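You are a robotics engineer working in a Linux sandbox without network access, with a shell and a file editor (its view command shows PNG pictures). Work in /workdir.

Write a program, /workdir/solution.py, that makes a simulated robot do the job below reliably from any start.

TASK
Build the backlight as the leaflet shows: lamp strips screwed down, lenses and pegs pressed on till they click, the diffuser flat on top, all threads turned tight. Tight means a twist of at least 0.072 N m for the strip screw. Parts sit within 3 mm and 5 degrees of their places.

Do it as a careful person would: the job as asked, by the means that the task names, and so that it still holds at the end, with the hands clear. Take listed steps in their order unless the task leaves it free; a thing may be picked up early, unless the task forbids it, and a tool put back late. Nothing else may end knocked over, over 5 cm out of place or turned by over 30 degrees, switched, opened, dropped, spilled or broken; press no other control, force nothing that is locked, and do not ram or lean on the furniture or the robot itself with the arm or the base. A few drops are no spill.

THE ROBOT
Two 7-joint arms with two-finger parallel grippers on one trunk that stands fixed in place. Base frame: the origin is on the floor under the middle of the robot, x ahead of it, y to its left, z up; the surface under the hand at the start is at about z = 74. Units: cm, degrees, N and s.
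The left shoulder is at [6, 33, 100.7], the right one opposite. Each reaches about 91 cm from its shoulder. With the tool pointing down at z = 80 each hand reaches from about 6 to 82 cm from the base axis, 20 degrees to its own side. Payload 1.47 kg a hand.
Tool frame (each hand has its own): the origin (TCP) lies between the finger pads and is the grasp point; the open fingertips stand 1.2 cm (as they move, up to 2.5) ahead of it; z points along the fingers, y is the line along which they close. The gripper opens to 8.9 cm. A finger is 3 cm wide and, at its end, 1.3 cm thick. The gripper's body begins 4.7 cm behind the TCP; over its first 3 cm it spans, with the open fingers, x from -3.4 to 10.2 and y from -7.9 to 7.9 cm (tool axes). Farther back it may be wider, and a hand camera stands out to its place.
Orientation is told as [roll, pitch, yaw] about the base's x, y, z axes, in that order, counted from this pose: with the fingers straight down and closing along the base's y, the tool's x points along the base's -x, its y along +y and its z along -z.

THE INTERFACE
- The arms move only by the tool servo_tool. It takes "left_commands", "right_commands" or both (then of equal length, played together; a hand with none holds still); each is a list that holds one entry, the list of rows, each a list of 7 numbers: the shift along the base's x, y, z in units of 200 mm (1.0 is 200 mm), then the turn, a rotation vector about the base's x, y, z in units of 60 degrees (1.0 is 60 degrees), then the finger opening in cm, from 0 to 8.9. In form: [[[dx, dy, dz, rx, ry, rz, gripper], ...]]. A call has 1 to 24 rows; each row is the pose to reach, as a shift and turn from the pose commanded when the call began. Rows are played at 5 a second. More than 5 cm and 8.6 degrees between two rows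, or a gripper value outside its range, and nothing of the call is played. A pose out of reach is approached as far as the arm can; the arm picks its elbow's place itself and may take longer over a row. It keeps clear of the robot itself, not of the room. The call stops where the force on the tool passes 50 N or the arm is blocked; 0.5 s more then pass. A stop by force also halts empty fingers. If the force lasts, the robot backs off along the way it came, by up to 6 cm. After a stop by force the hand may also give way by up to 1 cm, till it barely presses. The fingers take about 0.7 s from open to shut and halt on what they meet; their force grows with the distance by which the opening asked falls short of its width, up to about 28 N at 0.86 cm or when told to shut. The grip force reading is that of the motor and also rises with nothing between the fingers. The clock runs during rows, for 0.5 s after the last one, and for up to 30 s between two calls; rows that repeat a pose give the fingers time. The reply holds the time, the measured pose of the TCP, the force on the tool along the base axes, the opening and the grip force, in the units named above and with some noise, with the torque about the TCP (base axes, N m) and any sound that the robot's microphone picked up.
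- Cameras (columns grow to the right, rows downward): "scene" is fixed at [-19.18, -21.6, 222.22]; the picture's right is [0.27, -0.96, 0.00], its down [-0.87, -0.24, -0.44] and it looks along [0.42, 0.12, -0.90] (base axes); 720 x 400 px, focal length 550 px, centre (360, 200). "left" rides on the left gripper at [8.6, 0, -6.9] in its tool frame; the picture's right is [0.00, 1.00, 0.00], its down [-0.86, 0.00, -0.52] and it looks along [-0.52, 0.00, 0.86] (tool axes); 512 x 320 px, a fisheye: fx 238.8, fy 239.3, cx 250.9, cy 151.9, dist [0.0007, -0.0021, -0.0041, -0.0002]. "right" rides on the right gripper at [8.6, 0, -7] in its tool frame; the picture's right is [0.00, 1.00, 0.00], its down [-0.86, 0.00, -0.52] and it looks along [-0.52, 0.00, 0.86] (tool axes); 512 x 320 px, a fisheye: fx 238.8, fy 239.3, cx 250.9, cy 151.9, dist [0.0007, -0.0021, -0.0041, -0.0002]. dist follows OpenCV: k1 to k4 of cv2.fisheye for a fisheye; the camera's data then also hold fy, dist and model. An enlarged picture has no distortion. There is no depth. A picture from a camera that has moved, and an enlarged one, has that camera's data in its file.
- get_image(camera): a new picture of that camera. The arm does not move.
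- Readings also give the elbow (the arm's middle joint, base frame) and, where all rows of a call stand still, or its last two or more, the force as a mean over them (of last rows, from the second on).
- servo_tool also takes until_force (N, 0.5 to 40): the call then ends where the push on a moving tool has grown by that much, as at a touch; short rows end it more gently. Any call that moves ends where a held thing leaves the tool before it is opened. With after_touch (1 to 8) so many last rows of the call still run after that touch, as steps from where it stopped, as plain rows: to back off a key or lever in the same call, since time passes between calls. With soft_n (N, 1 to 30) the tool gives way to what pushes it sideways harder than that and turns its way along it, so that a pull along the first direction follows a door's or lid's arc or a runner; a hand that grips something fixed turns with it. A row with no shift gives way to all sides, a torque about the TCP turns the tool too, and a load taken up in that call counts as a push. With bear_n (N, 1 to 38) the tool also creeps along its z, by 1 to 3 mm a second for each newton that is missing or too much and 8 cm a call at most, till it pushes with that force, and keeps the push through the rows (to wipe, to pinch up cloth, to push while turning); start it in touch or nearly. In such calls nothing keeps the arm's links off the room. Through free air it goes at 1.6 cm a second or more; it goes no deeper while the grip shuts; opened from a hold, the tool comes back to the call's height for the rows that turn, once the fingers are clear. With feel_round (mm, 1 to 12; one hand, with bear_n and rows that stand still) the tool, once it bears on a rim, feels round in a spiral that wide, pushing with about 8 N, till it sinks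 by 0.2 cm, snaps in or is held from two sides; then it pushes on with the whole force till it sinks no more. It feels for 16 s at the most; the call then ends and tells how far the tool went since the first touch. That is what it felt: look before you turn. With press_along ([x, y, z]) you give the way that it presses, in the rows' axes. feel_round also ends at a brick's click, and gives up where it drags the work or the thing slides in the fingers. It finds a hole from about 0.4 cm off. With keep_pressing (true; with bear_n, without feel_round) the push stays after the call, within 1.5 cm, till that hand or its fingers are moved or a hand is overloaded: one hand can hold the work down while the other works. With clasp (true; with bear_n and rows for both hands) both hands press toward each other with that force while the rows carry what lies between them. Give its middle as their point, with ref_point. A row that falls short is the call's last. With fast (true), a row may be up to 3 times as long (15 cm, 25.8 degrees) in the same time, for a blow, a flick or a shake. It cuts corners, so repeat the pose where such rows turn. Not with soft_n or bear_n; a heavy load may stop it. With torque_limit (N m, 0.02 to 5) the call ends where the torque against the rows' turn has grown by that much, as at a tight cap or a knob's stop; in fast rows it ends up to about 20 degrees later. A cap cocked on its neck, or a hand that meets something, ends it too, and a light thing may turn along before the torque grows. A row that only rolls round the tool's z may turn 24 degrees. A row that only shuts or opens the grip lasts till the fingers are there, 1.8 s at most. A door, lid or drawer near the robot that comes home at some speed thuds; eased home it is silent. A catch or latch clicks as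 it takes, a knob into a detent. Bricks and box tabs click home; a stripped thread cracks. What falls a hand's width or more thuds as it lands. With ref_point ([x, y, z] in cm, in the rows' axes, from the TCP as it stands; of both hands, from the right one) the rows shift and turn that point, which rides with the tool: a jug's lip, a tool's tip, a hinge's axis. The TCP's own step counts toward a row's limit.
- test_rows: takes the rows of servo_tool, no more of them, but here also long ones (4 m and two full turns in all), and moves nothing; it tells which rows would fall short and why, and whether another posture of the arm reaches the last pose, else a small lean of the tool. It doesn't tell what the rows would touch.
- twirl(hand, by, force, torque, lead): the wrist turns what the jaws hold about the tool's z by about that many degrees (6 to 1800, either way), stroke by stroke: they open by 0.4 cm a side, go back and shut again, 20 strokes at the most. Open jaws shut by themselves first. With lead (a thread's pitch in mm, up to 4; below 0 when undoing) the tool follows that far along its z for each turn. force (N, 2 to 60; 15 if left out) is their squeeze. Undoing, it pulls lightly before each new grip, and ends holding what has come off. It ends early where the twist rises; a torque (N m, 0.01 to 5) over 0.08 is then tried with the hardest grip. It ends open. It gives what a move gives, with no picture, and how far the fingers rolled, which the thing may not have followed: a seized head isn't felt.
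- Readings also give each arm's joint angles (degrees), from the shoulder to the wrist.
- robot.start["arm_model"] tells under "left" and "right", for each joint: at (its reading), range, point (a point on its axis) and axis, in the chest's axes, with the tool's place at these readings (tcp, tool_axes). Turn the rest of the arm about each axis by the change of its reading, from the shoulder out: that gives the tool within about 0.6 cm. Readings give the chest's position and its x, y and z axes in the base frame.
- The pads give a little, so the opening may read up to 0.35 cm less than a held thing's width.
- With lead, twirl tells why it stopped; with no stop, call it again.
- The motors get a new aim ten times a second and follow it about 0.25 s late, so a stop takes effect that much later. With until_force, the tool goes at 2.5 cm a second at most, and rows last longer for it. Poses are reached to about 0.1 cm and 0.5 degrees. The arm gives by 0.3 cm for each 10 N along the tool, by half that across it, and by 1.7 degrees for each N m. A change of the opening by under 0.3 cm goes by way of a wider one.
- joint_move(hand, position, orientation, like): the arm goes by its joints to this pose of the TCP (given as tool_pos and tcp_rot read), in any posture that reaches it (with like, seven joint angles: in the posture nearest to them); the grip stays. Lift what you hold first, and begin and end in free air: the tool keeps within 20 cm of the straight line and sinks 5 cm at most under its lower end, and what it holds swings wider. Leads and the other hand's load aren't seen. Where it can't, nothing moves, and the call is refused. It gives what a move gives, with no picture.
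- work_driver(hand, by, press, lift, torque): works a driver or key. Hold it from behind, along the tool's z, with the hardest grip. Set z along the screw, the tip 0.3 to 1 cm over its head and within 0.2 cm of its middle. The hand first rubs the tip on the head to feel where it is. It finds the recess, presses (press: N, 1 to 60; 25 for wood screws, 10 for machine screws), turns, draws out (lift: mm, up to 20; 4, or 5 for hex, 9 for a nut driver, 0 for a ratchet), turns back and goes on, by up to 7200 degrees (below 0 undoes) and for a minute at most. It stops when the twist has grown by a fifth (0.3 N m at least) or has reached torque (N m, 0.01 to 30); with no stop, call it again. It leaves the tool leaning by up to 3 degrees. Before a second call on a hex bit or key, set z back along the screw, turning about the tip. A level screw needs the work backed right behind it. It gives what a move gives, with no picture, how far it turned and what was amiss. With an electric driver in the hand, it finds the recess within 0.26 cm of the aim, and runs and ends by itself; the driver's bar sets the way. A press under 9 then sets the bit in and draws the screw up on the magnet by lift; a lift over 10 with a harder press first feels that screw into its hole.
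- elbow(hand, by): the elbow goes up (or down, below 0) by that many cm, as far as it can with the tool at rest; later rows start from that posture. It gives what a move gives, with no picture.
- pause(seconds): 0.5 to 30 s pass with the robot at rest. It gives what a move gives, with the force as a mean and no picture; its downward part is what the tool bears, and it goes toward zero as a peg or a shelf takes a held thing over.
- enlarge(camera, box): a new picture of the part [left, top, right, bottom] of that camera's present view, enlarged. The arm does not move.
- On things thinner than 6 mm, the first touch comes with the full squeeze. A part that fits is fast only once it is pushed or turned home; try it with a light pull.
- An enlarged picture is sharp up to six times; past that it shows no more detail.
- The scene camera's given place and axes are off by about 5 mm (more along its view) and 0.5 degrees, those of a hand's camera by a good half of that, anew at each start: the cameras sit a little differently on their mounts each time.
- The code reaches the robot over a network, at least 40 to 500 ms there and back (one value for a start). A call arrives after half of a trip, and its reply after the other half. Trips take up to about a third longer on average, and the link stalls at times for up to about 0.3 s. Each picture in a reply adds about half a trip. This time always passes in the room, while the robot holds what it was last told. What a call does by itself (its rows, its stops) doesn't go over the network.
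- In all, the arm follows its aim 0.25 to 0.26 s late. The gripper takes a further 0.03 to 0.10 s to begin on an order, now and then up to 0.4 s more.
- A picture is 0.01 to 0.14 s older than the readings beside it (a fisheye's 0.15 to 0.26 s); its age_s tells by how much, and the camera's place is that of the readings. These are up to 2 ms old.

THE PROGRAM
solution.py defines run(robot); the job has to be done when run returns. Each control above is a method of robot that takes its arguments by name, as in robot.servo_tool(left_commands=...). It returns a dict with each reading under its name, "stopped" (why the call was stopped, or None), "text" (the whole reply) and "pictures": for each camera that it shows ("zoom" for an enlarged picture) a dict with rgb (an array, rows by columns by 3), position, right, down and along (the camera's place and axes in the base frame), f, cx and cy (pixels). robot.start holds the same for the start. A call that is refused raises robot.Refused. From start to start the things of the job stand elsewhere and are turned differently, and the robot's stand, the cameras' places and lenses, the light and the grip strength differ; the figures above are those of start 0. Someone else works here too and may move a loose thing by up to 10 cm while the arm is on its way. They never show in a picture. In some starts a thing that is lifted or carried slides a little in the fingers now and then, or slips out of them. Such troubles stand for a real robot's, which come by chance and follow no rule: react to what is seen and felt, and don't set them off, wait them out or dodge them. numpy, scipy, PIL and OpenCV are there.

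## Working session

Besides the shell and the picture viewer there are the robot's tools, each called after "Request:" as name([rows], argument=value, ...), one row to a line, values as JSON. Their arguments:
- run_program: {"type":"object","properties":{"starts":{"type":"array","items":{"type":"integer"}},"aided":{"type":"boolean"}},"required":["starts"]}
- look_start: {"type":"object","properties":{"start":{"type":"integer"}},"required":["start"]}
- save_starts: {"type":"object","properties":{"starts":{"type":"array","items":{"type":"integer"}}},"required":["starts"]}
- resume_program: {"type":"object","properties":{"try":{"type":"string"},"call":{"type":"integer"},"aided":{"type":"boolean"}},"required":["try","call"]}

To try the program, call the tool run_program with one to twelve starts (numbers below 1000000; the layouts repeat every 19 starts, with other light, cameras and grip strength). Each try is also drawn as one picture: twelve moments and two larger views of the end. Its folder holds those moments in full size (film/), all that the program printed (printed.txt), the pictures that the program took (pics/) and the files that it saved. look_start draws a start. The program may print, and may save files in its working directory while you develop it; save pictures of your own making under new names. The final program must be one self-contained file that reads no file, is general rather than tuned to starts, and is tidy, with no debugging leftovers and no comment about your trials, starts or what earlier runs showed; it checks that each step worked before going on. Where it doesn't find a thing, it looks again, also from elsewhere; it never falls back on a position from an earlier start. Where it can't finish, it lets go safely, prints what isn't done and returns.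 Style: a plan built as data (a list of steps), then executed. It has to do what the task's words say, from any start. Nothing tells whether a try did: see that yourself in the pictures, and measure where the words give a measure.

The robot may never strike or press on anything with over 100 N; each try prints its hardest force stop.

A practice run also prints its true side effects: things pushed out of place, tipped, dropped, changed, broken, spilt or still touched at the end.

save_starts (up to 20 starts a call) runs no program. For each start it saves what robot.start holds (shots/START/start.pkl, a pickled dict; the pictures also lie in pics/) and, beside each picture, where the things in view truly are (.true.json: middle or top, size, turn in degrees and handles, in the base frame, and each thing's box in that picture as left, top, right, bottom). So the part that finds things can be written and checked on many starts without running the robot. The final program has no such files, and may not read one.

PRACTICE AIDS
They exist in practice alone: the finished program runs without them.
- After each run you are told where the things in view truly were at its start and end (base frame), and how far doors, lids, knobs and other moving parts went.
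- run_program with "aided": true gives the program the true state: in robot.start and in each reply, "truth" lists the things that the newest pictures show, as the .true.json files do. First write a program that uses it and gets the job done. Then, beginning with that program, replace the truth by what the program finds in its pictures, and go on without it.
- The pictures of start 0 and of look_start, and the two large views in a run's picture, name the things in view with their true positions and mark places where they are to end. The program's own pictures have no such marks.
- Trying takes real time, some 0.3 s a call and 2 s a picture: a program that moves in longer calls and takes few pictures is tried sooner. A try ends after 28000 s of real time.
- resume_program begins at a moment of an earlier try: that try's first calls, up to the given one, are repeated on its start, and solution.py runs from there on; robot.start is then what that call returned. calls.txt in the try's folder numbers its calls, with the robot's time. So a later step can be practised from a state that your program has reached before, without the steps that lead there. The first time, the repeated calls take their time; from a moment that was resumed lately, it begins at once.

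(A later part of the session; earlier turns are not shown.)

```bash
cd /workdir; for s in 7 8; do echo "=== $s"; awk '/== turn it/{p=1} p' runs/027_start$s/out.txt | grep -E 'stroke|TIGHT|MISHAP' | sed -e 's/, /,/g; s/^   //; s/\.0\b//g' | cut -c1-150 | awk '/^stroke/{printf "%s %s %s; ", $2, $3, $4; next} {print}' | cut -c1-520; done; awk '/== turn it/{p=1} p' runs/027_start10/out.txt | sed -n 1,40p | sed -e 's/, /,/g; s/^   //; s/\.0\b//g' | cut -c1-150; grep -B6 -A2 'passed its limit' runs/027_start5/out.txt | cut -c1-200
```

```text
=== 7
309.76 [-0.09,0,2.49] [0.04,-0.04,0.02]; 309.96 [0.04,0.15,2.5] [0.03,0.05,0]; 310.26 [0.01,0.02,2.55] [0,-0.03,0.04]; 310.16 [-0.1,-0.01,2.56] [-0.02,0.02,-0.04]; 310.06 [0.16,0.04,2.57] [0.03,-0.02,0]; !! MISHAP turn it tight the left arm's move was refused: row 1 steps farther than a row can; nothing moved
!! MISHAP turn it tight the left arm's move was refused: row 1 steps farther than a row can; nothing moved
162.86 [0,-0.01,2.55] [-0.01,-0.01,0.02]; !! MISHAP turn it tight its head is not between the fingers
!! MISHAP turn it tight its head is not between the fingers
=== 8
309.16 [0.03,0.06,2.5] [0.04,0.04,-0.03]; 310.46 [-0.03,-0.11,2.55] [0.08,0.03,0.04]; 310.46 [0.06,0,2.56] [0.02,0.03,0.01]; 310.46 [0.02,0.01,2.57] [0.07,-0.04,0.03]; 310.26 [0.06,0,2.51] [-0.02,-0.06,0.03]; 309.86 [-0.05,-0.04,2.59] [0.05,-0.02,0.01]; 310.06 [0.06,-0.06,2.6] [0,0.01,0.07]; 309.96 [-0.04,-0.02,2.56] [0.08,-0.03,0.05]; 309.96 [-0.01,0,2.57] [-0.03,-0.02,-0.05]; 309.86 [0.01,-0.04,2.57] [-0.02,0.03,0.03]; 310.06 [-0.06,0.07,2.53] [0.01,-0.02,0.03]; !! MISHAP turn it tight the left arm's move was ref
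309.76 [0.14,-0.04,2.8] [0,-0.07,-0.01]; 309.96 [0.18,-0.03,2.51] [0.05,-0.01,-0.05]; 310.06 [0.03,-0.04,2.52] [0.1,0.04,-0.05]; 310.46 [-0.08,0.03,2.8] [-0.01,0.01,-0.03]; 310.56 [-0.03,-0.02,2.79] [0,0.03,0.01]; 310.36 [0.15,-0.1,2.79] [-0.03,0,0.02]; 310.36 [-0.12,-0.07,2.82] [0.01,0,0.01]; 309.96 [-0.03,-0.04,2.57] [0,-0.01,-0.04]; !! MISHAP turn it tight the left arm's move was refused: row 1 steps farther than a row can; nothing moved
!! MISHAP turn it tight its head is not between the fingers
310.36 [0.09,-0.05,2.55] [-0.03,0,0]; !! MISHAP turn it tight the left arm's move was refused: row 1 steps farther than a row can; nothing moved
== turn it tight (4.5,)
> r {'until_force': 4} [42.74,-25.22,79.12,0.1,0.2,166.6] F [0,0.3,1.2] w 1.7 
settled 2 [-0.01,0.05,0.08,0.1,0.1,0.09]
> r {'until_force': 3} [42.6,-25.29,77.76,-0.1,-0.1,166.7] F [-0.4,1.1,0.3] w 1.7 
settled 1 [-0.02,0.03,-0.05,0.1,0.1,0.09]
> r {'torque_limit': 0.09} [42.74,-25.34,77.66,0.2,-0.1,-143.1] F [-0.5,-0.4,-0.6] w 0.89 
stroke 309.89 [0.06,0,2.55] [-0.01,0.03,0]
settled 2 [0.01,0.03,-0.01,-0.1,0,0.09]
> r {'torque_limit': 0.09} [42.67,-25.36,77.65,0,-0.2,-143.3] F [1,0,-2] w 0.87 
stroke 310.09 [-0.01,-0.02,2.54] [0.03,0.03,-0.01]
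settled 0 [0.02,0.03,-0.03,0.1,-0.1,-0.01]
> r {'torque_limit': 0.09} [42.68,-25.31,77.66,0,0,-143.4] F [-0.1,-0.1,0.8] w 0.88 
stroke 310.19 [-0,0.03,2.55] [0.02,0.01,-0.02]
settled 5 [0.04,0.02,-0,0.3,-0.1,-0.01]
> r {'torque_limit': 0.09} [42.75,-25.4,77.63,0,-0.1,-143.2] F [0.6,1.1,0] w 0.86 
stroke 309.99 [0.07,-0.06,2.52] [0,-0.03,0.01]
settled 5 [-0.03,-0.03,-0.06,0.1,-0.5,-0.01]
> r {'torque_limit': 0.09} [42.61,-25.38,77.68,-0.2,0,-143.4] F [-2.1,-0.6,0.2] w 0.88 
stroke 310.19 [-0.07,-0.04,2.57] [-0.06,0.04,0.01]
settled 1 [0.02,0.02,-0.06,-0.1,0,-0.11]
> r {'torque_limit': 0.09} [42.63,-25.27,77.65,0,-0.2,-143.4] F [-1.2,2.5,0.3] w 0.89 
stroke 310.19 [-0.05,0.07,2.54] [0.06,-0.02,-0.05]
settled 3 [0.02,0.01,-0.03,0,0,-0.31]
> r {'torque_limit': 0.09} [42.67,-25.43,77.93,0.2,0.1,144.7] F [-0.1,0,-0.1] w 0 STOP stopped in row 3 (right hand): the held thing left the tool; th
> r {'torque_limit': 0.09} [42.65,-25.35,77.93,0.2,0.2,133.2] F [-0.4,0.3,1.3] w 0 STOP stopped in row 3 (right hand): the held thing left the tool; t
> r {'torque_limit': 0.09} [42.67,-25.4,77.91,0.2,0.2,133.4] F [-0.7,0.5,0.2] w 0 STOP stopped in row 2 (right hand): the held thing left the tool; th
> r {'torque_limit': 0.09} [42.79,-25.38,77.9,-0.1,0.1,-143.5] F [0.3,-0.8,5] w 0 
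stroke 310.29 [0.11,-0.04,2.79] [-0.01,-0.03,-0.01]
settled 3 [0.01,0.01,0.05,0.1,0,0.09]
> r {'torque_limit': 0.09} [42.58,-25.36,77.66,0,-0.2,-143] F [0.1,0.2,0.1] w 0.84 
stroke 309.79 [-0.1,-0.02,2.55] [0,-0.03,-0.02]
settled 3 [0.04,-0,-0,-0.3,0.1,0.09]
!! MISHAP turn it tight its head is not between the fingers
> r {'until_force': 15} [42.53,-25.42,78.35,-0.2,0.1,166.8] F [0,-0.6,-0.2] w 0 STOP stopped in row 1 (right hand): the held thing left the tool; the 
> r {'until_force': 15} [42.71,-25.36,80.89,-0.2,0.1,166.7] F [-0.4,0.7,-0.5] w 0 
== turn it tight (4.5,)
> r {'until_force': 4} [42.7,-25.45,79.15,-0.2,-0.2,167.1] F [0,0.2,-1] w 1.66 
settled 3 [0.01,0.02,0.04,0.2,0.2,-0.31]
> r {'until_force': 3} [42.66,-25.39,77.76,0,0.3,166.5] F [0.3,0.3,0.6] w 1.66 
settled 0 [0.02,0.05,-0.06,0,-0.3,0.29]
   > r {'torque_limit': 0.09} [34.98, -22.14, 77.62, 0.2, 0.0, -134.5] F [1.1, -2.6, 0.9] w 0.88 
   stroke 310.03 [0.04, 0.02, 2.52] [-0.04, -0.03, 0.04]
   settled 1 [-0.01, -0.01, 0.07, 0.2, 0.1, -0.17]
   > r {'torque_limit': 0.09} [34.99, -22.17, 77.62, 0.6, 0.1, 133.8] F [-1.2, 0.9, 0.1] w 0.88 STOP
   stroke 41.73 [0.05, -0.01, 2.52] [0.04, 0.02, 0.03]
   settled 3 [-0.01, -0.04, 0.03, 0.1, -0.3, 0.03]
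   > r {} [34.97, -22.09, 77.92, 0.1, -0.2, 175.4] F [-0.5, 0.1, 2.3] w 0.01 STOP stops so far: 1, the hardest at 50 N stopped in row 3 (right hand): the force on the tool passed its limit at 50 N (th
!! MISHAP turn it tight stopped in row 3 (right hand): the force on the tool passed its limit at 50 N (the readings are from after the stop); the commanded pose is now the measured one
   > r {'until_force': 15} [34.91, -22.11, 78.32, 0.1, -0.2, 175.4] F [-0.5, 0.7, -0.1] w 0.01 STOP stops so far: 1, the hardest at 50 N stopped in row 1 (right hand): the held thing left the tool; th
   > r {'until_force': 15} [34.99, -22.1, 80.76, 0.1, -0.2, 175.5] F [-1.1, 0.0, 0.5] w 0.01  stops so far: 1, the hardest at 50 N
```

```bash
cd /workdir; grep -n "twirl" -B8 -A8 runs/014_start4/solution.py | tail -60; cat runs/014_start4/out.txt | cut -c1-260 | tail -30
```

```text
110-    L.move(T+[0,0,78.45]); L.settle(T+[0,0,78.45]); L.say('over')
111-    L.move(T+[0,0,77.4],step=0.2,until_force=3); L.say('touch'); tr(L,'touch')
112-def run(robot):
113-    L,R=Arm(robot,'left'),Arm(robot,'right'); C=np.array([42.33,-6.05,0]); L.fix=np.array([-0.023,0.038,0.5,-0.023,-0.036,0.047]); R.fix=np.array([-0.214,-0.38,0.18,0.09,-0.093,0.499])
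114-    d=pick(L,[59.2,12.2],-117,2.2,74.62,0.2)
115-    L.move([42,8,92],[0,0,-180],hold=2)
116-    R.peer([42,8,89],14,-90,lean=0) if False else None
117-    insert(L,C+[4.5,0,0],d,-90)
118:    r=L.sync(robot.twirl(hand='left',by=1080,force=20,torque=0.1,lead=0.8)); L.say('twirl'); tr(L,'twirl'); L.grip=L.opening
119-    L.shift([0,0,-0.7],step=0.2,until_force=2); L.say('strip'); L.shift([0,0,0.04]); L.say('up')
120-    for k in range(4):
121:        r=L.sync(robot.twirl(hand='left',by=400,force=20,torque=0.1,lead=0.1)); L.say('twirl'); tr(L,'twirl')
122-        if r['stopped']: break
123-    L.grip=L.opening
124-    L.move(rpy=[0,0,-250],hold=2); L.say('back')
125-    L.move(grip=0,hold=3); L.say('shut')
126-    for k in range(6):
127-        L.move(rpy=L.aim_rpy+[0,0,-15],hold=0); L.say('more')
128-        if k%2: tr(L,'more')
129-    L.move(grip=2,hold=2)
  settle 1 [-0.04, -0.04, 0.01]
down 310.6 [64.74, 24.64, 77.89] [-0.1, -0.1, -117.2] F [-0.1, 0.1, 0.3] M [0.0, 0.0, 0.01] w 2.15 0.0 False [] rt 597.77
grip 312.6 [64.73, 24.62, 77.89] [-0.1, -0.1, -117.2] F [0.0, -0.6, 1.1] M [-0.01, 0.01, 0.0] w 0.89 21.5 False [] rt 600.58
[-0.03, -0.01, 2.49]
up 314.0 [64.78, 24.92, 83.86] [0.0, 0.0, -117.2] F [0.0, 0.3, 0.0] M [0.01, 0.03, -0.02] w 0.89 22.2 False [] rt 603.55
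shole 37.77 -5.82 0.51
  settle 0 [0.02, 0.02, -0.07]
over 321.4 [37.75, -5.81, 78.52] [0.1, 0.0, -90.0] F [-0.2, 0.6, -0.7] M [0.01, 0.0, 0.0] w 0.89 22.1 False [] rt 621.37
touch 323.4 [37.76, -5.75, 77.92] [0.1, 0.0, -90.0] F [-0.4, -1.4, -0.3] M [-0.06, -0.01, -0.01] w 0.89 20.7 True [] rt 625.74
    [{'centre': [37.7, -5.8, 75.4], 'yaw': -128.0, 'tilt': 0, 'foot_top_z': [74.8, 75.9]}]
stroke 327.5 [37.75, -5.77, 77.88] [0.3, -0.1, -386.2] F [-2.8, 2.2, 3.8] M [0.02, 0.03, 0.0] w 0.89 21.7 False [] rt 639.07
    [{'centre': [37.7, -5.8, 75.3], 'yaw': -53.0, 'tilt': 0, 'foot_top_z': [74.8, 75.9]}]
back 333.5 [37.74, -5.77, 77.78] [0.0, 0.3, -75.5] F [1.3, 0.2, -1.0] M [0.01, -0.03, 0.02] w 0.89 28.3 False [] rt 650.87
stroke 337.4 [37.77, -5.72, 77.71] [0.0, 0.1, -386.0] F [-1.9, 0.3, -0.5] M [0.0, 0.05, -0.01] w 0.89 27.9 False [] rt 664.27
    [{'centre': [37.8, -5.7, 75.3], 'yaw': -6.0, 'tilt': 0, 'foot_top_z': [74.7, 75.8]}]
back 343.1 [37.8, -5.78, 77.83] [0.1, 0.0, -75.9] F [0.6, -1.2, 0.0] M [0.05, 0.0, 0.02] w 0.89 28.2 False [] rt 674.67
stroke 346.9 [37.72, -5.81, 77.76] [0.0, -0.3, -385.7] F [-1.5, -2.5, 1.3] M [0.0, 0.04, 0.02] w 0.89 28.1 False [] rt 683.98
    [{'centre': [37.7, -5.8, 75.2], 'yaw': 42.0, 'tilt': 0, 'foot_top_z': [74.6, 75.7]}]
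back 352.7 [37.74, -5.8, 77.71] [0.0, 0.1, -75.6] F [-1.5, 0.5, 1.1] M [-0.03, 0.01, 0.0] w 0.89 28.1 False [] rt 693.15
stroke 356.6 [37.74, -5.67, 77.67] [-0.1, 0.2, -386.0] F [-0.2, -1.1, -0.1] M [0.02, 0.05, -0.01] w 0.89 27.8 False [] rt 702.52
    [{'centre': [37.7, -5.7, 75.1], 'yaw': 90.0, 'tilt': 0, 'foot_top_z': [74.6, 75.7]}]
back 362.4 [37.74, -5.67, 77.64] [-0.1, 0.1, -75.6] F [-1.3, -0.6, -0.1] M [-0.01, 0.04, 0.01] w 0.89 28.0 False [] rt 714.13
stroke 366.1 [37.79, -5.82, 77.61] [0.1, -0.1, -386.0] F [0.7, 1.0, -0.7] M [0.02, 0.02, 0.01] w 0.89 28.0 False [] rt 724.95
    [{'centre': [37.8, -5.8, 75.0], 'yaw': 139.0, 'tilt': 0, 'foot_top_z': [74.5, 75.6]}]
back 371.9 [37.75, -5.81, 77.75] [0.0, 0.1, -75.6] F [0.1, 0.4, 0.2] M [0.0, -0.03, 0.03] w 0.89 28.0 False [] rt 734.5
stroke 375.6 [37.72, -5.67, 77.69] [-0.1, -0.2, -386.2] F [-1.0, -1.6, 2.0] M [-0.02, 0.03, 0.0] w 0.89 28.1 False [] rt 745.94
    [{'centre': [37.7, -5.7, 75.0], 'yaw': -173.0, 'tilt': 0, 'foot_top_z': [74.4, 75.5]}]
back 381.3 [37.77, -5.69, 77.61] [0.0, 0.2, -75.7] F [0.3, -0.2, 0.3] M [0.01, -0.03, 0.02] w 0.89 27.6 False [] rt 762.05
stroke 384.7 [37.75, -5.79, 77.62] [-0.2, 0.1, -260.8] F [-0.7, 1.2, 0.0] M [0.08, 0.01, 0.0] w 0.89 27.8 True ['stopped in row 9 (left hand): the torque grew by the amount asked; the commanded pose is now the measured one'] rt 772.83
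    [{'centre': [37.7, -5.7, 74.9], 'yaw': 40.0, 'tilt': 0, 'foot_top_z': [74.4, 75.5]}]
```

```bash
cd /workdir; ls start0/pics tmp | head -80; python3 -c "
import json
for t in json.load(open('shots/0/pics/000_scene.true.json')) if 0 else []: pass
"; ls shots/0 shots/0/pics; python3 - <<'E'
import json,glob
f=glob.glob('shots/0/pics/*scene*.true.json')[0]
d=json.load(open(f)); d=d if isinstance(d,list) else d.get('things',d)
for t in d: print({k:v for k,v in t.items() if k!='box'})
E
```

```text
start0/pics:
000_left.json
000_left.png
000_right.json
000_right.png
000_scene.json
000_scene.png

tmp:
a.png
b.png
c1.py
cands.pkl
ev1.py
ev2.py
ev3.py
m0.png
m1.png
m1.py
m2.png
m2.py
m3.png
m3.py
state.py
truth.txt
x1.py
shots/0:
pics
start.pkl

shots/0/pics:
000_left.json
000_left.png
000_left.true.json
000_right.json
000_right.png
000_right.true.json
000_scene.json
000_scene.png
000_scene.true.json
{'name': 'backlight pan', 'centre': [37.3, -11.0, 76.0], 'size': [36.1, 22.6, 4.0], 'yaw': -90.0, 'tilt': 0, 'foot_top_z': [74.0, 78.0]}
{'name': 'diffuser plate', 'centre': [38.9, -43.9, 77.1], 'size': [34.9, 21.4, 0.2], 'yaw': 172.0, 'tilt': 0, 'foot_top_z': [77.0, 77.2]}
{'name': 'lamp strip', 'centre': [39.8, 30.7, 76.1], 'size': [29.0, 1.8, 1.0], 'yaw': 0.0, 'tilt': 0, 'foot_top_z': [75.6, 76.6]}
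{'name': 'lamp strip', 'centre': [39.8, 27.3, 76.1], 'size': [29.0, 1.8, 1.0], 'yaw': 0.0, 'tilt': 0, 'foot_top_z': [75.6, 76.6]}
{'name': 'strip screw', 'centre': [28.8, 34.3, 74.5], 'size': [0.9, 0.9, 1.1], 'yaw': -133.0, 'tilt': 0, 'foot_top_z': [74.0, 75.1]}
{'name': 'strip screw', 'centre': [26.6, 12.7, 74.9], 'size': [0.9, 0.9, 1.1], 'yaw': 28.0, 'tilt': 0, 'foot_top_z': [74.4, 75.5]}
{'name': 'lamp lens', 'centre': [49.5, 34.4, 74.4], 'size': [1.8, 1.8, 0.9], 'yaw': 59.0, 'tilt': 0, 'foot_top_z': [74.0, 74.9]}
{'name': 'lamp lens', 'centre': [23.0, -7.0, 74.4], 'size': [1.8, 1.8, 0.9], 'yaw': -157.0, 'tilt': 0, 'foot_top_z': [74.0, 74.9]}
{'name': 'lamp lens', 'centre': [43.4, 34.0, 74.4], 'size': [1.8, 1.8, 0.9], 'yaw': -55.0, 'tilt': 0, 'foot_top_z': [74.0, 74.9]}
{'name': 'lamp lens', 'centre': [45.9, 9.3, 74.4], 'size': [1.8, 1.8, 0.9], 'yaw': -82.0, 'tilt': 0, 'foot_top_z': [74.0, 74.9]}
{'name': 'lamp lens', 'centre': [31.5, 23.8, 74.8], 'size': [1.8, 1.8, 0.9], 'yaw': 164.0, 'tilt': 0, 'foot_top_z': [74.4, 75.3]}
{'name': 'lamp lens', 'centre': [22.7, 0.4, 74.4], 'size': [1.8, 1.8, 0.9], 'yaw': 117.0, 'tilt': 0, 'foot_top_z': [74.0, 74.9]}
{'name': 'lamp lens', 'centre': [22.4, 18.4, 74.4], 'size': [1.8, 1.8, 0.9], 'yaw': -49.0, 'tilt': 0, 'foot_top_z': [74.0, 74.9]}
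{'name': 'lamp lens', 'centre': [54.0, -2.3, 74.4], 'size': [1.8, 1.8, 0.9], 'yaw': 121.0, 'tilt': 0, 'foot_top_z': [74.0, 74.9]}
{'name': 'support peg', 'centre': [58.5, 6.6, 75.4], 'size': [1.3, 1.3, 2.8], 'yaw': -50.0, 'tilt': 0, 'foot_top_z': [74.0, 76.8]}
{'name': 'support peg', 'centre': [56.8, 29.6, 75.4], 'size': [1.3, 1.3, 2.8], 'yaw': 64.0, 'tilt': 0, 'foot_top_z': [74.0, 76.8]}
```

View /workdir/runs/027_start16/film.png

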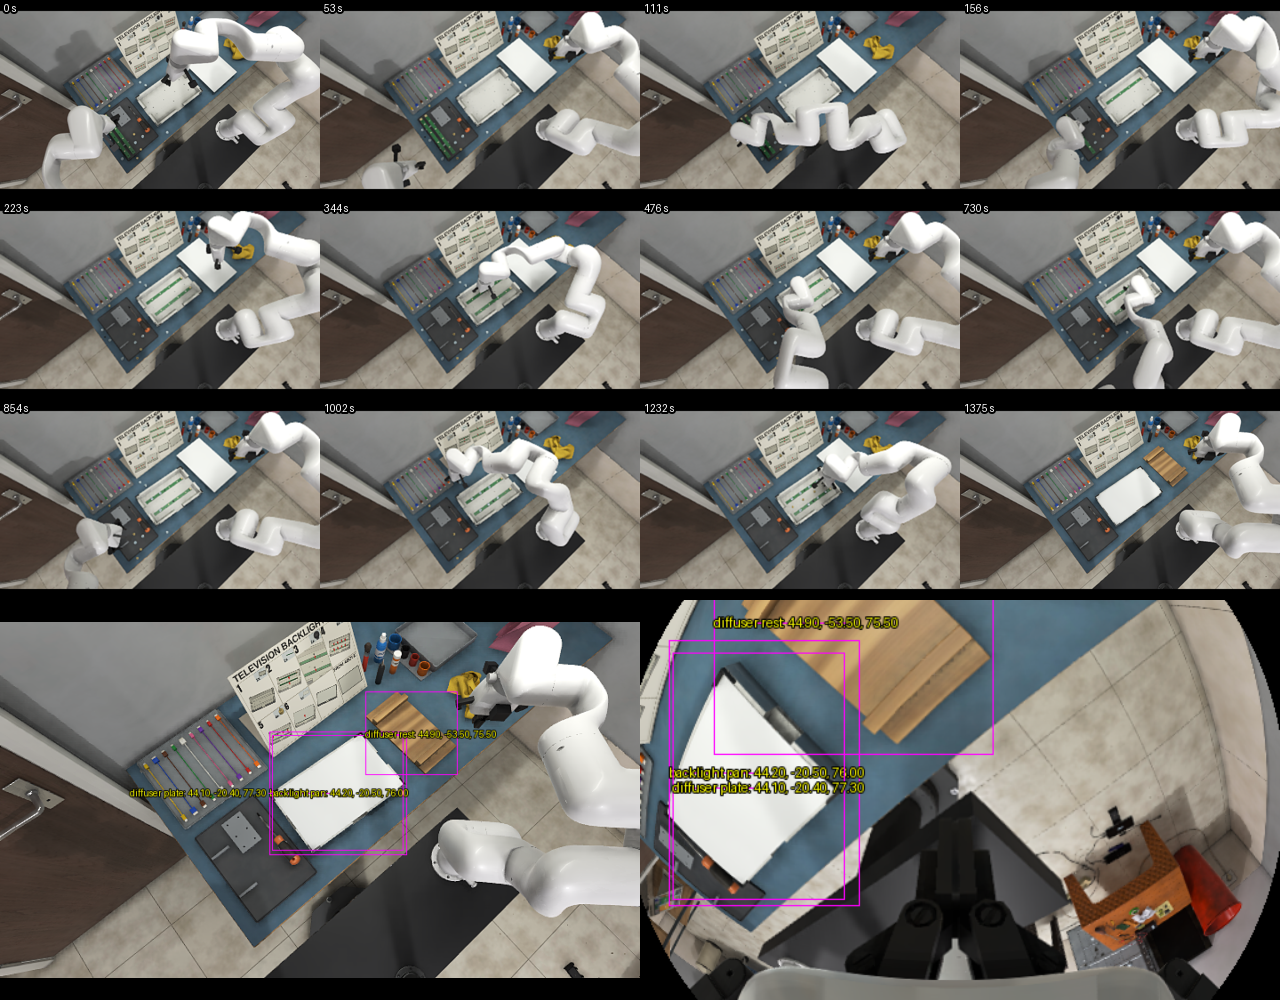

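```bash
cd /workdir; ls runs | head -12; ls runs/00[0-4]_*/pics | head -60; grep -n -i 'leaflet' src/e*.py | head
```

```text
002_start4
003_start4
004_start4
005_start4
006_start4
007_start4
008_start4
009_start4
010_start0
010_start1
010_start2
010_start3
runs/002_start4/pics:
000_left.json
000_left.png
000_right.json
000_right.png
000_scene.json
000_scene.png
001_zoom.json
001_zoom.png
002_zoom.json
002_zoom.png
004_right.json
004_right.png
005_zoom.json
005_zoom.png
008_right.json
008_right.png
010_left.json
010_left.png

runs/003_start4/pics:
000_left.json
000_left.png
000_right.json
000_right.png
000_scene.json
000_scene.png
002_right.json
002_right.png
003_zoom.json
003_zoom.png
004_zoom.json
004_zoom.png
005_zoom.json
005_zoom.png
006_zoom.json
006_zoom.png
007_zoom.json
007_zoom.png
009_zoom.json
009_zoom.png
010_zoom.json
010_zoom.png
011_zoom.json
011_zoom.png
013_right.json
013_right.png
014_zoom.json
014_zoom.png
016_zoom.json
016_zoom.png
017_zoom.json
017_zoom.png
018_zoom.json
018_zoom.png
019_zoom.json
019_zoom.png

runs/004_start4/pics:
000_left.json
```

```bash
cd /workdir; python3 - <<'E'
import cv2,numpy as np,glob
fs=['runs/002_start4/pics/005_zoom.png']+sorted(glob.glob('runs/003_start4/pics/00[3-7]_zoom.png'))
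ims=[cv2.imread(f) for f in fs]; print([i.shape for i in ims])
ims=[cv2.resize(i,(520,400)) for i in ims]
cv2.imwrite('tmp/a.png',np.vstack([np.hstack(ims[:3]),np.hstack(ims[3:6])]))
E
```

```text
[(512, 512, 3), (512, 512, 3), (512, 512, 3), (512, 512, 3), (512, 512, 3), (512, 512, 3)]
```

View /workdir/tmp/a.png

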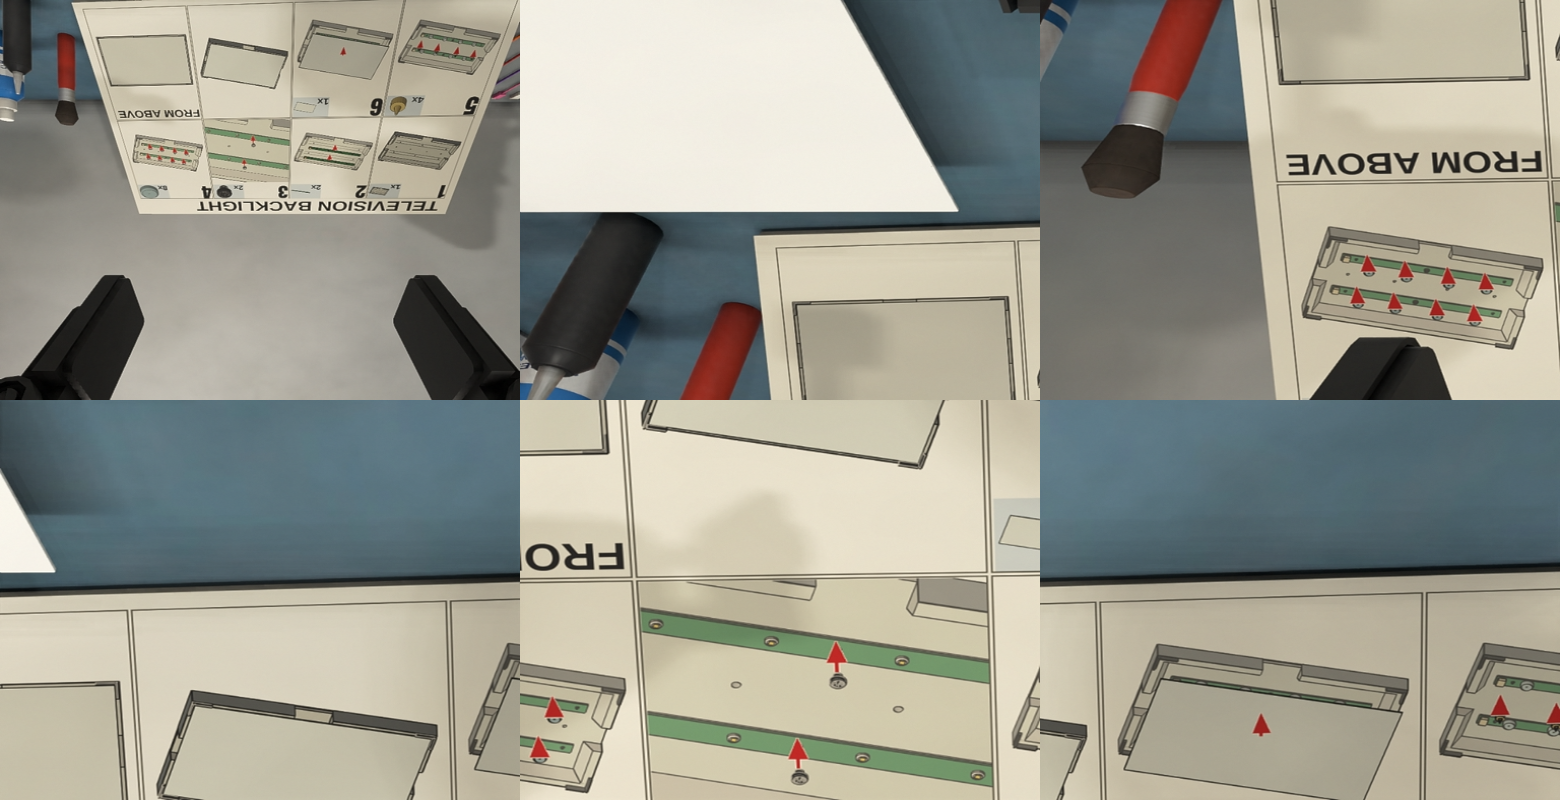

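```bash
cd /workdir; for r in 012 013 014; do echo == $r; grep -E -A1 '^(twirl|more|shut|strip|up)' runs/${r}_start4/out.txt | grep -v '^--' | sed -e 's/, /,/g; s/rt [0-9.]*$//' | cut -c1-170 | tail -26; done; for s in 0 1 2 3 5 7 8 10 12 15 16; do python3 - <<E
import pickle
d=pickle.load(open('shots/$s/start.pkl','rb')); print($s,[ (k,d[k]) for k in d if 'grip' in k], end=' ')
E
echo; done 2>&1 | head -3; head -30 runs/027_start10/calls.txt | cut -c1-200
```

```text
== 012
twirl 111.8 [46.81,-6.04,78.37] [0.0,0.0,-232.4] F [-0.3,0.2,-0.6] M [0.0,0.01,0.02] w 0.02 22.8 True ['fingers rolled: 0.0','strokes: 0','stopped: the jaws are shut,and 
  settle 2 [0.04,0.03,-0.03]
up 127.8 [35.95,27.68,83.25] [0.2,-0.2,-90.0] F [-0.9,0.3,-0.9] M [-0.01,0.01,0.05] w 1.8 23.7 False [] 
led 37.9 -2.64 0.38
up 165.1 [30.33,16.9,83.68] [-0.3,-0.2,-90.1] F [0.6,-0.6,0.5] M [-0.01,-0.01,0.0] w 1.29 24.1 False [] 
hole 42.38 -1.7 0.53
== 013
up 69.4 [59.09,12.25,83.24] [-0.1,-0.2,-117.1] F [-0.4,0.1,-0.3] M [0.02,0.03,-0.02] w 0.85 21.3 False [] 
shole 46.72 -6.01 0.5
twirl 117.8 [46.73,-5.97,78.05] [-0.4,-0.3,-406.7] F [0.9,0.0,0.1] M [-0.01,-0.02,-0.01] w 1.49 0.1 False ['fingers rolled: 540.0','strokes: 5'] 
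twirl 155.5 [46.69,-5.93,77.96] [-0.4,-0.5,-406.8] F [-0.1,0.2,0.6] M [-0.02,0.08,0.02] w 1.49 0.1 False ['fingers rolled: 540.0','strokes: 4'] 
twirl 192.0 [46.61,-5.97,77.8] [-0.4,-0.5,-407.2] F [0.6,-0.4,-0.5] M [0.01,0.0,0.03] w 1.49 0.1 False ['fingers rolled: 540.0','strokes: 4'] 
twirl 229.4 [46.52,-5.68,77.79] [-0.8,0.1,-407.6] F [0.5,0.8,-0.2] M [0.03,0.0,0.01] w 1.49 0.1 False ['fingers rolled: 540.0','strokes: 4'] 
twirl 232.4 [46.57,-5.61,77.97] [-0.8,-0.2,-407.6] F [0.2,0.6,0.8] M [0.02,0.01,-0.01] w 0.0 22.7 True ['fingers rolled: 0.0','strokes: 0','stopped: the grip shut on noth
time: 232.4
shut 244.5 [46.57,-5.56,78.03] [0.0,0.2,-99.8] F [-0.2,-0.7,-0.1] M [0.06,-0.01,0.0] w 0.0 22.8 False [] 
more 246.6 [46.57,-5.56,77.98] [-0.1,0.2,-111.8] F [-0.3,0.2,0.3] M [0.0,-0.02,-0.02] w 0.0 23.0 False [] 
more 248.7 [46.55,-5.64,77.97] [-0.1,0.2,-123.9] F [-0.2,0.0,0.2] M [0.02,0.01,-0.01] w 0.0 22.8 False [] 
more 250.8 [46.56,-5.71,77.97] [-0.1,0.3,-135.9] F [0.4,0.7,-0.6] M [0.03,0.0,-0.02] w 0.0 22.9 False [] 
more 252.9 [46.59,-5.64,77.99] [-0.1,0.3,-147.7] F [-0.2,-0.2,-0.6] M [-0.01,-0.05,0.02] w 0.0 22.9 False [] 
more 255.1 [46.56,-5.59,77.98] [-0.1,0.4,-160.0] F [-0.5,-0.1,0.7] M [0.0,-0.03,0.01] w 0.0 22.7 False [] 
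more 257.1 [46.58,-5.61,78.0] [0.0,0.0,-172.0] F [-0.2,0.6,-0.5] M [0.0,-0.05,0.0] w 0.0 22.5 False [] 
more 259.2 [46.55,-5.65,78.03] [0.0,0.0,-183.9] F [-0.7,0.0,-0.1] M [-0.01,0.0,0.03] w 0.0 22.7 False [] 
more 261.4 [46.5,-5.65,77.99] [0.0,0.1,-196.0] F [0.9,-0.5,-0.3] M [0.04,0.01,0.01] w 0.0 23.1 False [] 
more 263.5 [46.53,-5.62,77.99] [-0.1,0.2,-207.9] F [1.4,0.2,-0.3] M [0.02,0.02,0.02] w 0.0 22.5 False [] 
more 265.6 [46.53,-5.65,77.97] [-0.1,0.2,-219.7] F [0.3,0.0,1.1] M [-0.02,-0.05,0.03] w 0.0 22.3 False [] 
more 267.7 [46.51,-5.61,77.97] [-0.1,0.2,-231.9] F [0.2,0.7,0.4] M [-0.01,-0.01,0.02] w 0.0 23.0 False [] 
more 269.8 [46.53,-5.6,77.97] [-0.2,0.2,-243.8] F [0.7,0.4,1.7] M [0.02,-0.02,0.01] w 0.0 22.2 False [] 
more 271.9 [46.55,-5.66,77.97] [0.1,-0.1,-255.8] F [0.2,-0.1,0.3] M [0.01,0.0,0.02] w 0.0 22.9 False [] 
more 274.1 [46.53,-5.6,77.98] [0.1,-0.1,-267.9] F [0.6,0.0,-0.8] M [0.04,0.01,0.02] w 0.0 22.5 False [] 
== 014
up 68.8 [59.1,12.01,83.05] [0.1,-0.1,-117.2] F [-0.5,-0.8,0.1] M [0.01,0.01,0.0] w 0.86 21.8 False [] 
shole 46.77 -5.99 0.51
twirl 148.6 [46.82,-5.9,77.97] [-0.2,0.8,-290.2] F [-0.2,1.3,-0.3] M [-0.03,0.0,0.01] w 1.5 0.2 False ['fingers rolled: 910.0','strokes: 7'] 
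    [{'centre': [46.8,-5.9,75.3],'yaw': -130.0,'tilt': 0,'foot_top_z': [74.7,75.8]},{'centre': [64.7,24.6,75.3],'yaw': -156.0,'tilt': 0,'foot_top_z': [74.8,75.9]}]
strip 151.2 [46.87,-5.92,77.64] [-0.1,0.8,-290.2] F [0.3,-0.3,1.0] M [-0.01,0.01,-0.03] w 1.5 0.1 True [] 
up 152.6 [46.87,-5.91,77.65] [-0.2,0.8,-290.2] F [0.8,0.4,0.0] M [-0.01,0.01,0.01] w 1.5 0.0 False [] 
twirl 181.2 [46.8,-5.91,77.73] [-0.8,0.8,-330.4] F [0.4,0.3,0.3] M [0.0,0.02,0.03] w 1.55 0.0 False ['fingers rolled: 400.0','strokes: 4'] 
    [{'centre': [46.9,-5.9,75.2],'yaw': -170.0,'tilt': 0,'foot_top_z': [74.6,75.7]},{'centre': [64.7,24.6,75.3],'yaw': -156.0,'tilt': 0,'foot_top_z': [74.8,75.9]}]
twirl 208.9 [46.87,-5.86,77.68] [-1.1,-0.2,-370.7] F [1.0,0.6,0.0] M [0.01,0.03,0.02] w 1.45 0.0 False ['fingers rolled: 400.0','strokes: 3'] 
    [{'centre': [46.8,-5.9,75.1],'yaw': 148.0,'tilt': 0,'foot_top_z': [74.5,75.6]},{'centre': [64.7,24.6,75.3],'yaw': -156.0,'tilt': 0,'foot_top_z': [74.8,75.9]}]
twirl 235.6 [46.85,-5.8,77.65] [-0.9,-0.5,-410.8] F [0.5,0.6,0.3] M [0.02,-0.03,0.01] w 1.45 0.3 False ['fingers rolled: 400.0','strokes: 3'] 
    [{'centre': [46.8,-5.8,75.0],'yaw': 106.0,'tilt': 0,'foot_top_z': [74.4,75.5]},{'centre': [64.7,24.6,75.3],'yaw': -156.0,'tilt': 0,'foot_top_z': [74.8,75.9]}]
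twirl 280.9 [46.82,-5.73,77.67] [0.6,0.8,-248.6] F [-0.3,-0.1,0.0] M [0.02,0.0,0.0] w 1.45 0.0 True ['fingers rolled: 360.0','strokes: 5','stopped: the twist at the wrist
    [{'centre': [46.8,-5.8,74.9],'yaw': -117.0,'tilt': 0,'foot_top_z': [74.4,75.5]},{'centre': [64.7,24.6,75.3],'yaw': -156.0,'tilt': 0,'foot_top_z': [74.8,75.9]}]
shut 285.1 [46.81,-5.68,77.69] [0.0,0.0,-250.1] F [-1.1,-1.1,-0.8] M [-0.01,-0.03,0.0] w 0.87 27.9 False [] 
more 286.4 [46.84,-5.67,77.69] [-0.1,0.0,-265.0] F [0.8,1.1,0.9] M [0.07,-0.04,0.02] w 0.87 27.5 False [] 
more 287.8 [46.84,-5.72,77.69] [-0.1,-0.2,-280.1] F [1.2,0.7,-0.4] M [0.03,0.01,0.04] w 0.87 27.4 False [] 
    [{'centre': [46.8,-5.8,74.9],'yaw': -117.0,'tilt': 0,'foot_top_z': [74.4,75.5]},{'centre': [64.7,24.6,75.3],'yaw': -156.0,'tilt': 0,'foot_top_z': [74.8,75.9]}]
more 289.8 [46.84,-5.72,77.66] [-0.1,-0.3,-294.9] F [0.8,0.5,1.0] M [0.02,-0.03,0.0] w 0.87 27.9 False [] 
more 291.1 [46.82,-5.76,77.66] [-0.2,0.0,-309.9] F [-0.3,0.8,0.7] M [0.09,0.01,-0.03] w 0.87 27.8 False [] 
    [{'centre': [46.8,-5.8,74.9],'yaw': -117.0,'tilt': 0,'foot_top_z': [74.4,75.5]},{'centre': [64.7,24.6,75.3],'yaw': -156.0,'tilt': 0,'foot_top_z': [74.8,75.9]}]
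more 293.1 [46.83,-5.78,77.66] [0.2,0.2,-324.9] F [0.2,-0.7,-0.1] M [0.0,-0.08,0.01] w 0.87 27.6 False [] 
more 294.3 [46.9,-5.76,77.65] [-0.2,0.2,-339.9] F [0.9,-2.0,-0.1] M [-0.02,-0.06,0.08] w 0.87 27.8 False [] 
    [{'centre': [46.8,-5.8,74.9],'yaw': -118.0,'tilt': 0,'foot_top_z': [74.4,75.5]},{'centre': [64.7,24.6,75.3],'yaw': -156.0,'tilt': 0,'foot_top_z': [74.8,75.9]}]
up 314.0 [64.78,24.92,83.86] [0.0,0.0,-117.2] F [0.0,0.3,0.0] M [0.01,0.03,-0.02] w 0.89 22.2 False [] 
shole 37.77 -5.82 0.51
0 [('left_grip_force', 0.2), ('right_grip_force', 0.0)] 
1 [('left_grip_force', 0.0), ('right_grip_force', 0.1)] 
2 [('left_grip_force', 0.0), ('right_grip_force', 0.1)] 
1 0.1 s get_image
2 0.1 s get_image
3 4.9 s servo_tool
4 8.3 s servo_tool
5 11.8 s servo_tool
6 11.9 s enlarge
7 14.8 s enlarge
8 19.4 s servo_tool
9 22.6 s servo_tool
10 23.7 s servo_tool
11 25.7 s servo_tool
12 25.7 s enlarge
13 28.0 s servo_tool
14 28.1 s enlarge
15 32.7 s servo_tool
16 32.7 s enlarge
17 37.0 s servo_tool
18 37.0 s enlarge
19 41.5 s servo_tool
20 41.5 s enlarge
21 47.9 s servo_tool
22 50.5 s servo_tool
23 53.6 s servo_tool
24 53.7 s enlarge
25 56.5 s servo_tool
26 56.6 s enlarge
27 62.2 s servo_tool
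28 62.3 s enlarge
29 67.2 s servo_tool
30 67.2 s enlarge
```

```bash
cd /workdir; for s in 0 3 6; do echo "=== $s"; awk '/== start a screw/{p=1} /== press a lens/{p=0} p' runs/027_start$s/out.txt | grep -E 'seen screw|identify|MISHAP|RECOVER|hover|grasp |pull|touch|held' | sed -e 's/, /,/g; s/^   //; s/\.0\b//g' | cut -c1-170; grep -A1 'seen screw' runs/027_start$s/out.txt | grep true | head -1;  done; grep -h -E '^  seen (screw|lens|peg)' runs/027_start*/out.txt | sort | cut -c1-170
```

```text
=== 0
  seen screw 0.89* 0.89* 0.63(52,22) 0.62(44,23) 0.58(48,22) 0.58(52,18) 0.57(48,18) 0.54(28,12)
identify screw [45] [0.94] [28.74,34.3,75.05] y0 t0 TRUE [28.8,34.3] [74,75.1] -133 0
grasp move yaw -80 lean -45 offset -1.3 w 0.88 risk 2.19 refused 11
hover screw [45,46] [0.93,0.96] [28.73,34.3,74.87] y0 t0 d [-0.01,0,-0.18] TRUE [28.8,34.3] [74,75.1] -133 0
grasp 0.87 0.88 [-1.31,-0,2.23]
!! MISHAP start a screw the left arm fell short
!! RECOVER the left arm fell short
identify screw [47] [0.49] [52.28,22.48,75.05] y0 t180
!! MISHAP start a screw it is not where it was seen
identify screw [52] [0.95] [37.27,-2.45,75.76] y0 t0 TRUE [37.3,-2.4] [74.9,76] -101 0
grasp fit yaw -60 lean 0 offset 0 w 0.88 risk 0.18 refused 0
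hover screw [52,53] [0.96,0.88] [37.26,-2.46,75.74] y0 t0 d [-0.01,-0.01,-0.02] TRUE [37.3,-2.4] [74.9,76] -101 0
grasp 0.91 0.88 [0.03,-0,2.3]
held screw [55] [0.72] [41.81,-11.07,79.04] y143.9 t0 d [0.04,-0.07,0] TRUE [41.7,-11] [78.2,79.4] 43 3
touch [0.04,0.07,0.38]
pull -6.4 [41.88,-10.97,78.01]
identify screw [59] [0.92] [26.58,12.67,75.08] y0 t0 TRUE [26.6,12.7] [74.4,75.5] 28 0
grasp fit yaw 180 lean 0 offset 0 w 0.88 risk 0.81 refused 0
hover screw [59,60] [0.92,0.77] [26.58,12.69,75.28] y0 t0 d [-0,0.01,0.2] TRUE [26.6,12.7] [74.4,75.5] 28 0
grasp 0.9 0.88 [0.03,0,2.31]
held screw [62] [0.73] [32.88,-10.8,79.06] y-103.5 t0 d [0.02,-0,0] TRUE [32.8,-10.8] [78.2,79.3] -76 1
touch [0.02,-0.01,0.45]
pull -6.5 [33.1,-10.99,78.01]
    true [(28.8, 34.3, 74.0, 0), (26.6, 12.7, 74.4, 0)]
=== 3
  seen screw 0.71* 0.62(57,23) 0.59(53,22) 0.58(53,19) 0.57(49,22) 0.57(57,19) 0.55*
identify screw [61] [0.5] [57.26,22.53,75.08] y0 t180
!! MISHAP start a screw it is not where it was seen
identify screw [66] [0.5] [52.78,22.47,75.08] y0 t180
!! MISHAP start a screw it is not where it was seen
identify screw [71] [0.9] [43.98,19.18,75.05] y0 t0 TRUE [44,19.2] [74.4,75.5] 173 0
grasp fit yaw 120 lean 0 offset 0 w 0.88 risk 0.4 refused 0
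hover screw [71,72] [0.91,0.81] [43.99,19.19,75.18] y0 t0 d [0.01,0,0.13] TRUE [44,19.2] [74.4,75.5] 173 0
grasp 0.91 0.88 [0,-0,2.29]
held screw [74] [0.7] [47.08,-9.77,78.95] y-31.1 t0 d [-0.01,-0.05,0] TRUE [47.1,-9.7] [78.2,79.3] 142 1
touch [-0.03,-0.02,0.32]
pull -1.4 [46.88,-9.85,77.87]
> l {} [47.02,-10.03,82.65,0.1,-0.2,-99.5] F [0.1,-0.3,-0.2] w 0 STOP stopped in row 16 (left hand): the held thing left the tool; the commanded pose is now the measured 
!! MISHAP start a screw the left hand lost what it held
identify screw [79] [0.95] [46.94,-9.53,75.76] y0 t0 TRUE [47,-9.5] [74.8,75.9] -49 0
grasp fit yaw -130 lean 0 offset 0 w 0.88 risk 0.71 refused 0
hover screw [79,80] [0.95,0.75] [46.93,-9.52,75.62] y0 t0 d [-0,0,-0.14] TRUE [47,-9.5] [74.8,75.9] -49 0
grasp 0.88 0.88 [-0.04,0,2.33]
!! MISHAP start a screw it does not come loose
    true [(44.0, 19.2, 74.4, 0), (58.1, 2.3, 74.0, 0)]
=== 6
  seen screw 0.86* 0.84(26,23) 0.76(26,6) 0.75(26,-5) 0.71* 0.64(62,18) 0.61(58,18) 0.61(54,18)
identify screw [49] [-1.65] [26.52,24.11,74.66] y180 t90
!! MISHAP start a screw it is not where it was seen
identify screw [54] [0.43] [22.82,16.17,74.66] y44.2 t90
!! MISHAP start a screw it is not where it was seen
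identify screw [59] [0.43] [20.75,15.51,74.66] y-135.4 t90
!! MISHAP start a screw it is not where it was seen
identify screw [64] [0.43] [21.66,13.85,74.66] y45.3 t90
!! MISHAP start a screw it is not where it was seen
    true [(68.5, 18.7, 74.0, 0), (64.5, -2.8, 74.0, 0)]
  seen lens 0.95* 0.95* 0.95* 0.93* 0.93* 0.93* 0.92* 0.90*
  seen lens 0.98* 0.96* 0.96* 0.96* 0.95* 0.95* 0.92* 0.63* 0.50(72,-35)
  seen lens 0.98* 0.97* 0.96* 0.96* 0.96* 0.96* 0.92* 0.92* 0.51(67,28)
  seen lens 0.98* 0.97* 0.97* 0.97* 0.96* 0.94* 0.89* 0.87* 0.56(62,-56) 0.50(70,-43)
  seen lens 0.98* 0.97* 0.97* 0.97* 0.96* 0.96* 0.93* 0.87* 0.52(67,18) 0.51(65,9)
  seen lens 0.98* 0.98* 0.97* 0.93* 0.93* 0.92* 0.91* 0.90*
  seen lens 0.98* 0.98* 0.97* 0.96* 0.96* 0.96* 0.95* 0.91*
  seen lens 0.98* 0.98* 0.97* 0.97* 0.96* 0.96* 0.95* 0.93* 0.56(72,23)
  seen lens 0.98* 0.98* 0.97* 0.97* 0.97* 0.96* 0.96* 0.89* 0.52(63,7)
  seen lens 0.98* 0.98* 0.98* 0.96* 0.96* 0.96* 0.93* 0.91*
  seen lens 0.98* 0.98* 0.98* 0.97* 0.97* 0.97* 0.95* 0.92*
  seen lens 0.99* 0.98* 0.98* 0.97* 0.97* 0.96* 0.96* 0.94*
  seen peg 0.83* 0.82* 0.81* 0.79*
  seen peg 0.84* 0.81* 0.80* 0.80(60,8) 0.51(72,-18)
  seen peg 0.85* 0.84* 0.83* 0.83* 0.52(47,-28)
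  seen peg 0.88* 0.87* 0.86* 0.53(71,-11)
  seen peg 0.89* 0.87* 0.80(27,27) 0.51(47,-23)
  seen peg 0.89* 0.88(27,9) 0.84* 0.76* 0.51(71,-13)
  seen peg 0.89* 0.88* 0.87* 0.83(62,31) 0.51(46,-20)
  seen peg 0.90* 0.87* 0.86* 0.85*
  seen peg 0.92(59,-4) 0.89* 0.86* 0.52(42,-39)
  seen peg 0.92* 0.82* 0.82* 0.80*
  seen peg 0.92* 0.91* 0.89* 0.89*
  seen peg 0.93* 0.91(56,3) 0.89* 0.84(55,9)
  seen screw 0.71* 0.62(57,23) 0.59(53,22) 0.58(53,19) 0.57(49,22) 0.57(57,19) 0.55*
  seen screw 0.72* 0.60* 0.59(44,17) 0.59(52,17) 0.58(48,17) 0.56(52,14) 0.56(44,14)
  seen screw 0.72* 0.68* 0.59(57,18) 0.58(53,18) 0.57(57,14) 0.56(53,14)
  seen screw 0.74* 0.66* 0.60(57,8) 0.59(53,8) 0.58(53,4) 0.57(57,4) 0.56(49,8) 0.54(49,4)
  seen screw 0.75* 0.62* 0.60(44,18) 0.59(52,18) 0.57(48,18)
  seen screw 0.82* 0.80* 0.61(57,13) 0.55(53,9) 0.52(69,4)
  seen screw 0.83* 0.76* 0.64(57,28) 0.63(53,28) 0.59(57,24) 0.57(53,24) 0.50(69,33)
  seen screw 0.84* 0.83* 0.61(57,28) 0.59(53,28) 0.58(49,28) 0.58(57,24) 0.57(53,24)
  seen screw 0.86* 0.84(26,23) 0.76(26,6) 0.75(26,-5) 0.71* 0.64(62,18) 0.61(58,18) 0.61(54,18)
  seen screw 0.89* 0.88* 0.58(52,13) 0.57(44,13) 0.55(52,9) 0.51(48,13) 0.50(64,7)
  seen screw 0.89* 0.89* 0.63(52,22) 0.62(44,23) 0.58(48,22) 0.58(52,18) 0.57(48,18) 0.54(28,12)
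  seen screw 0.91* 0.67*
```

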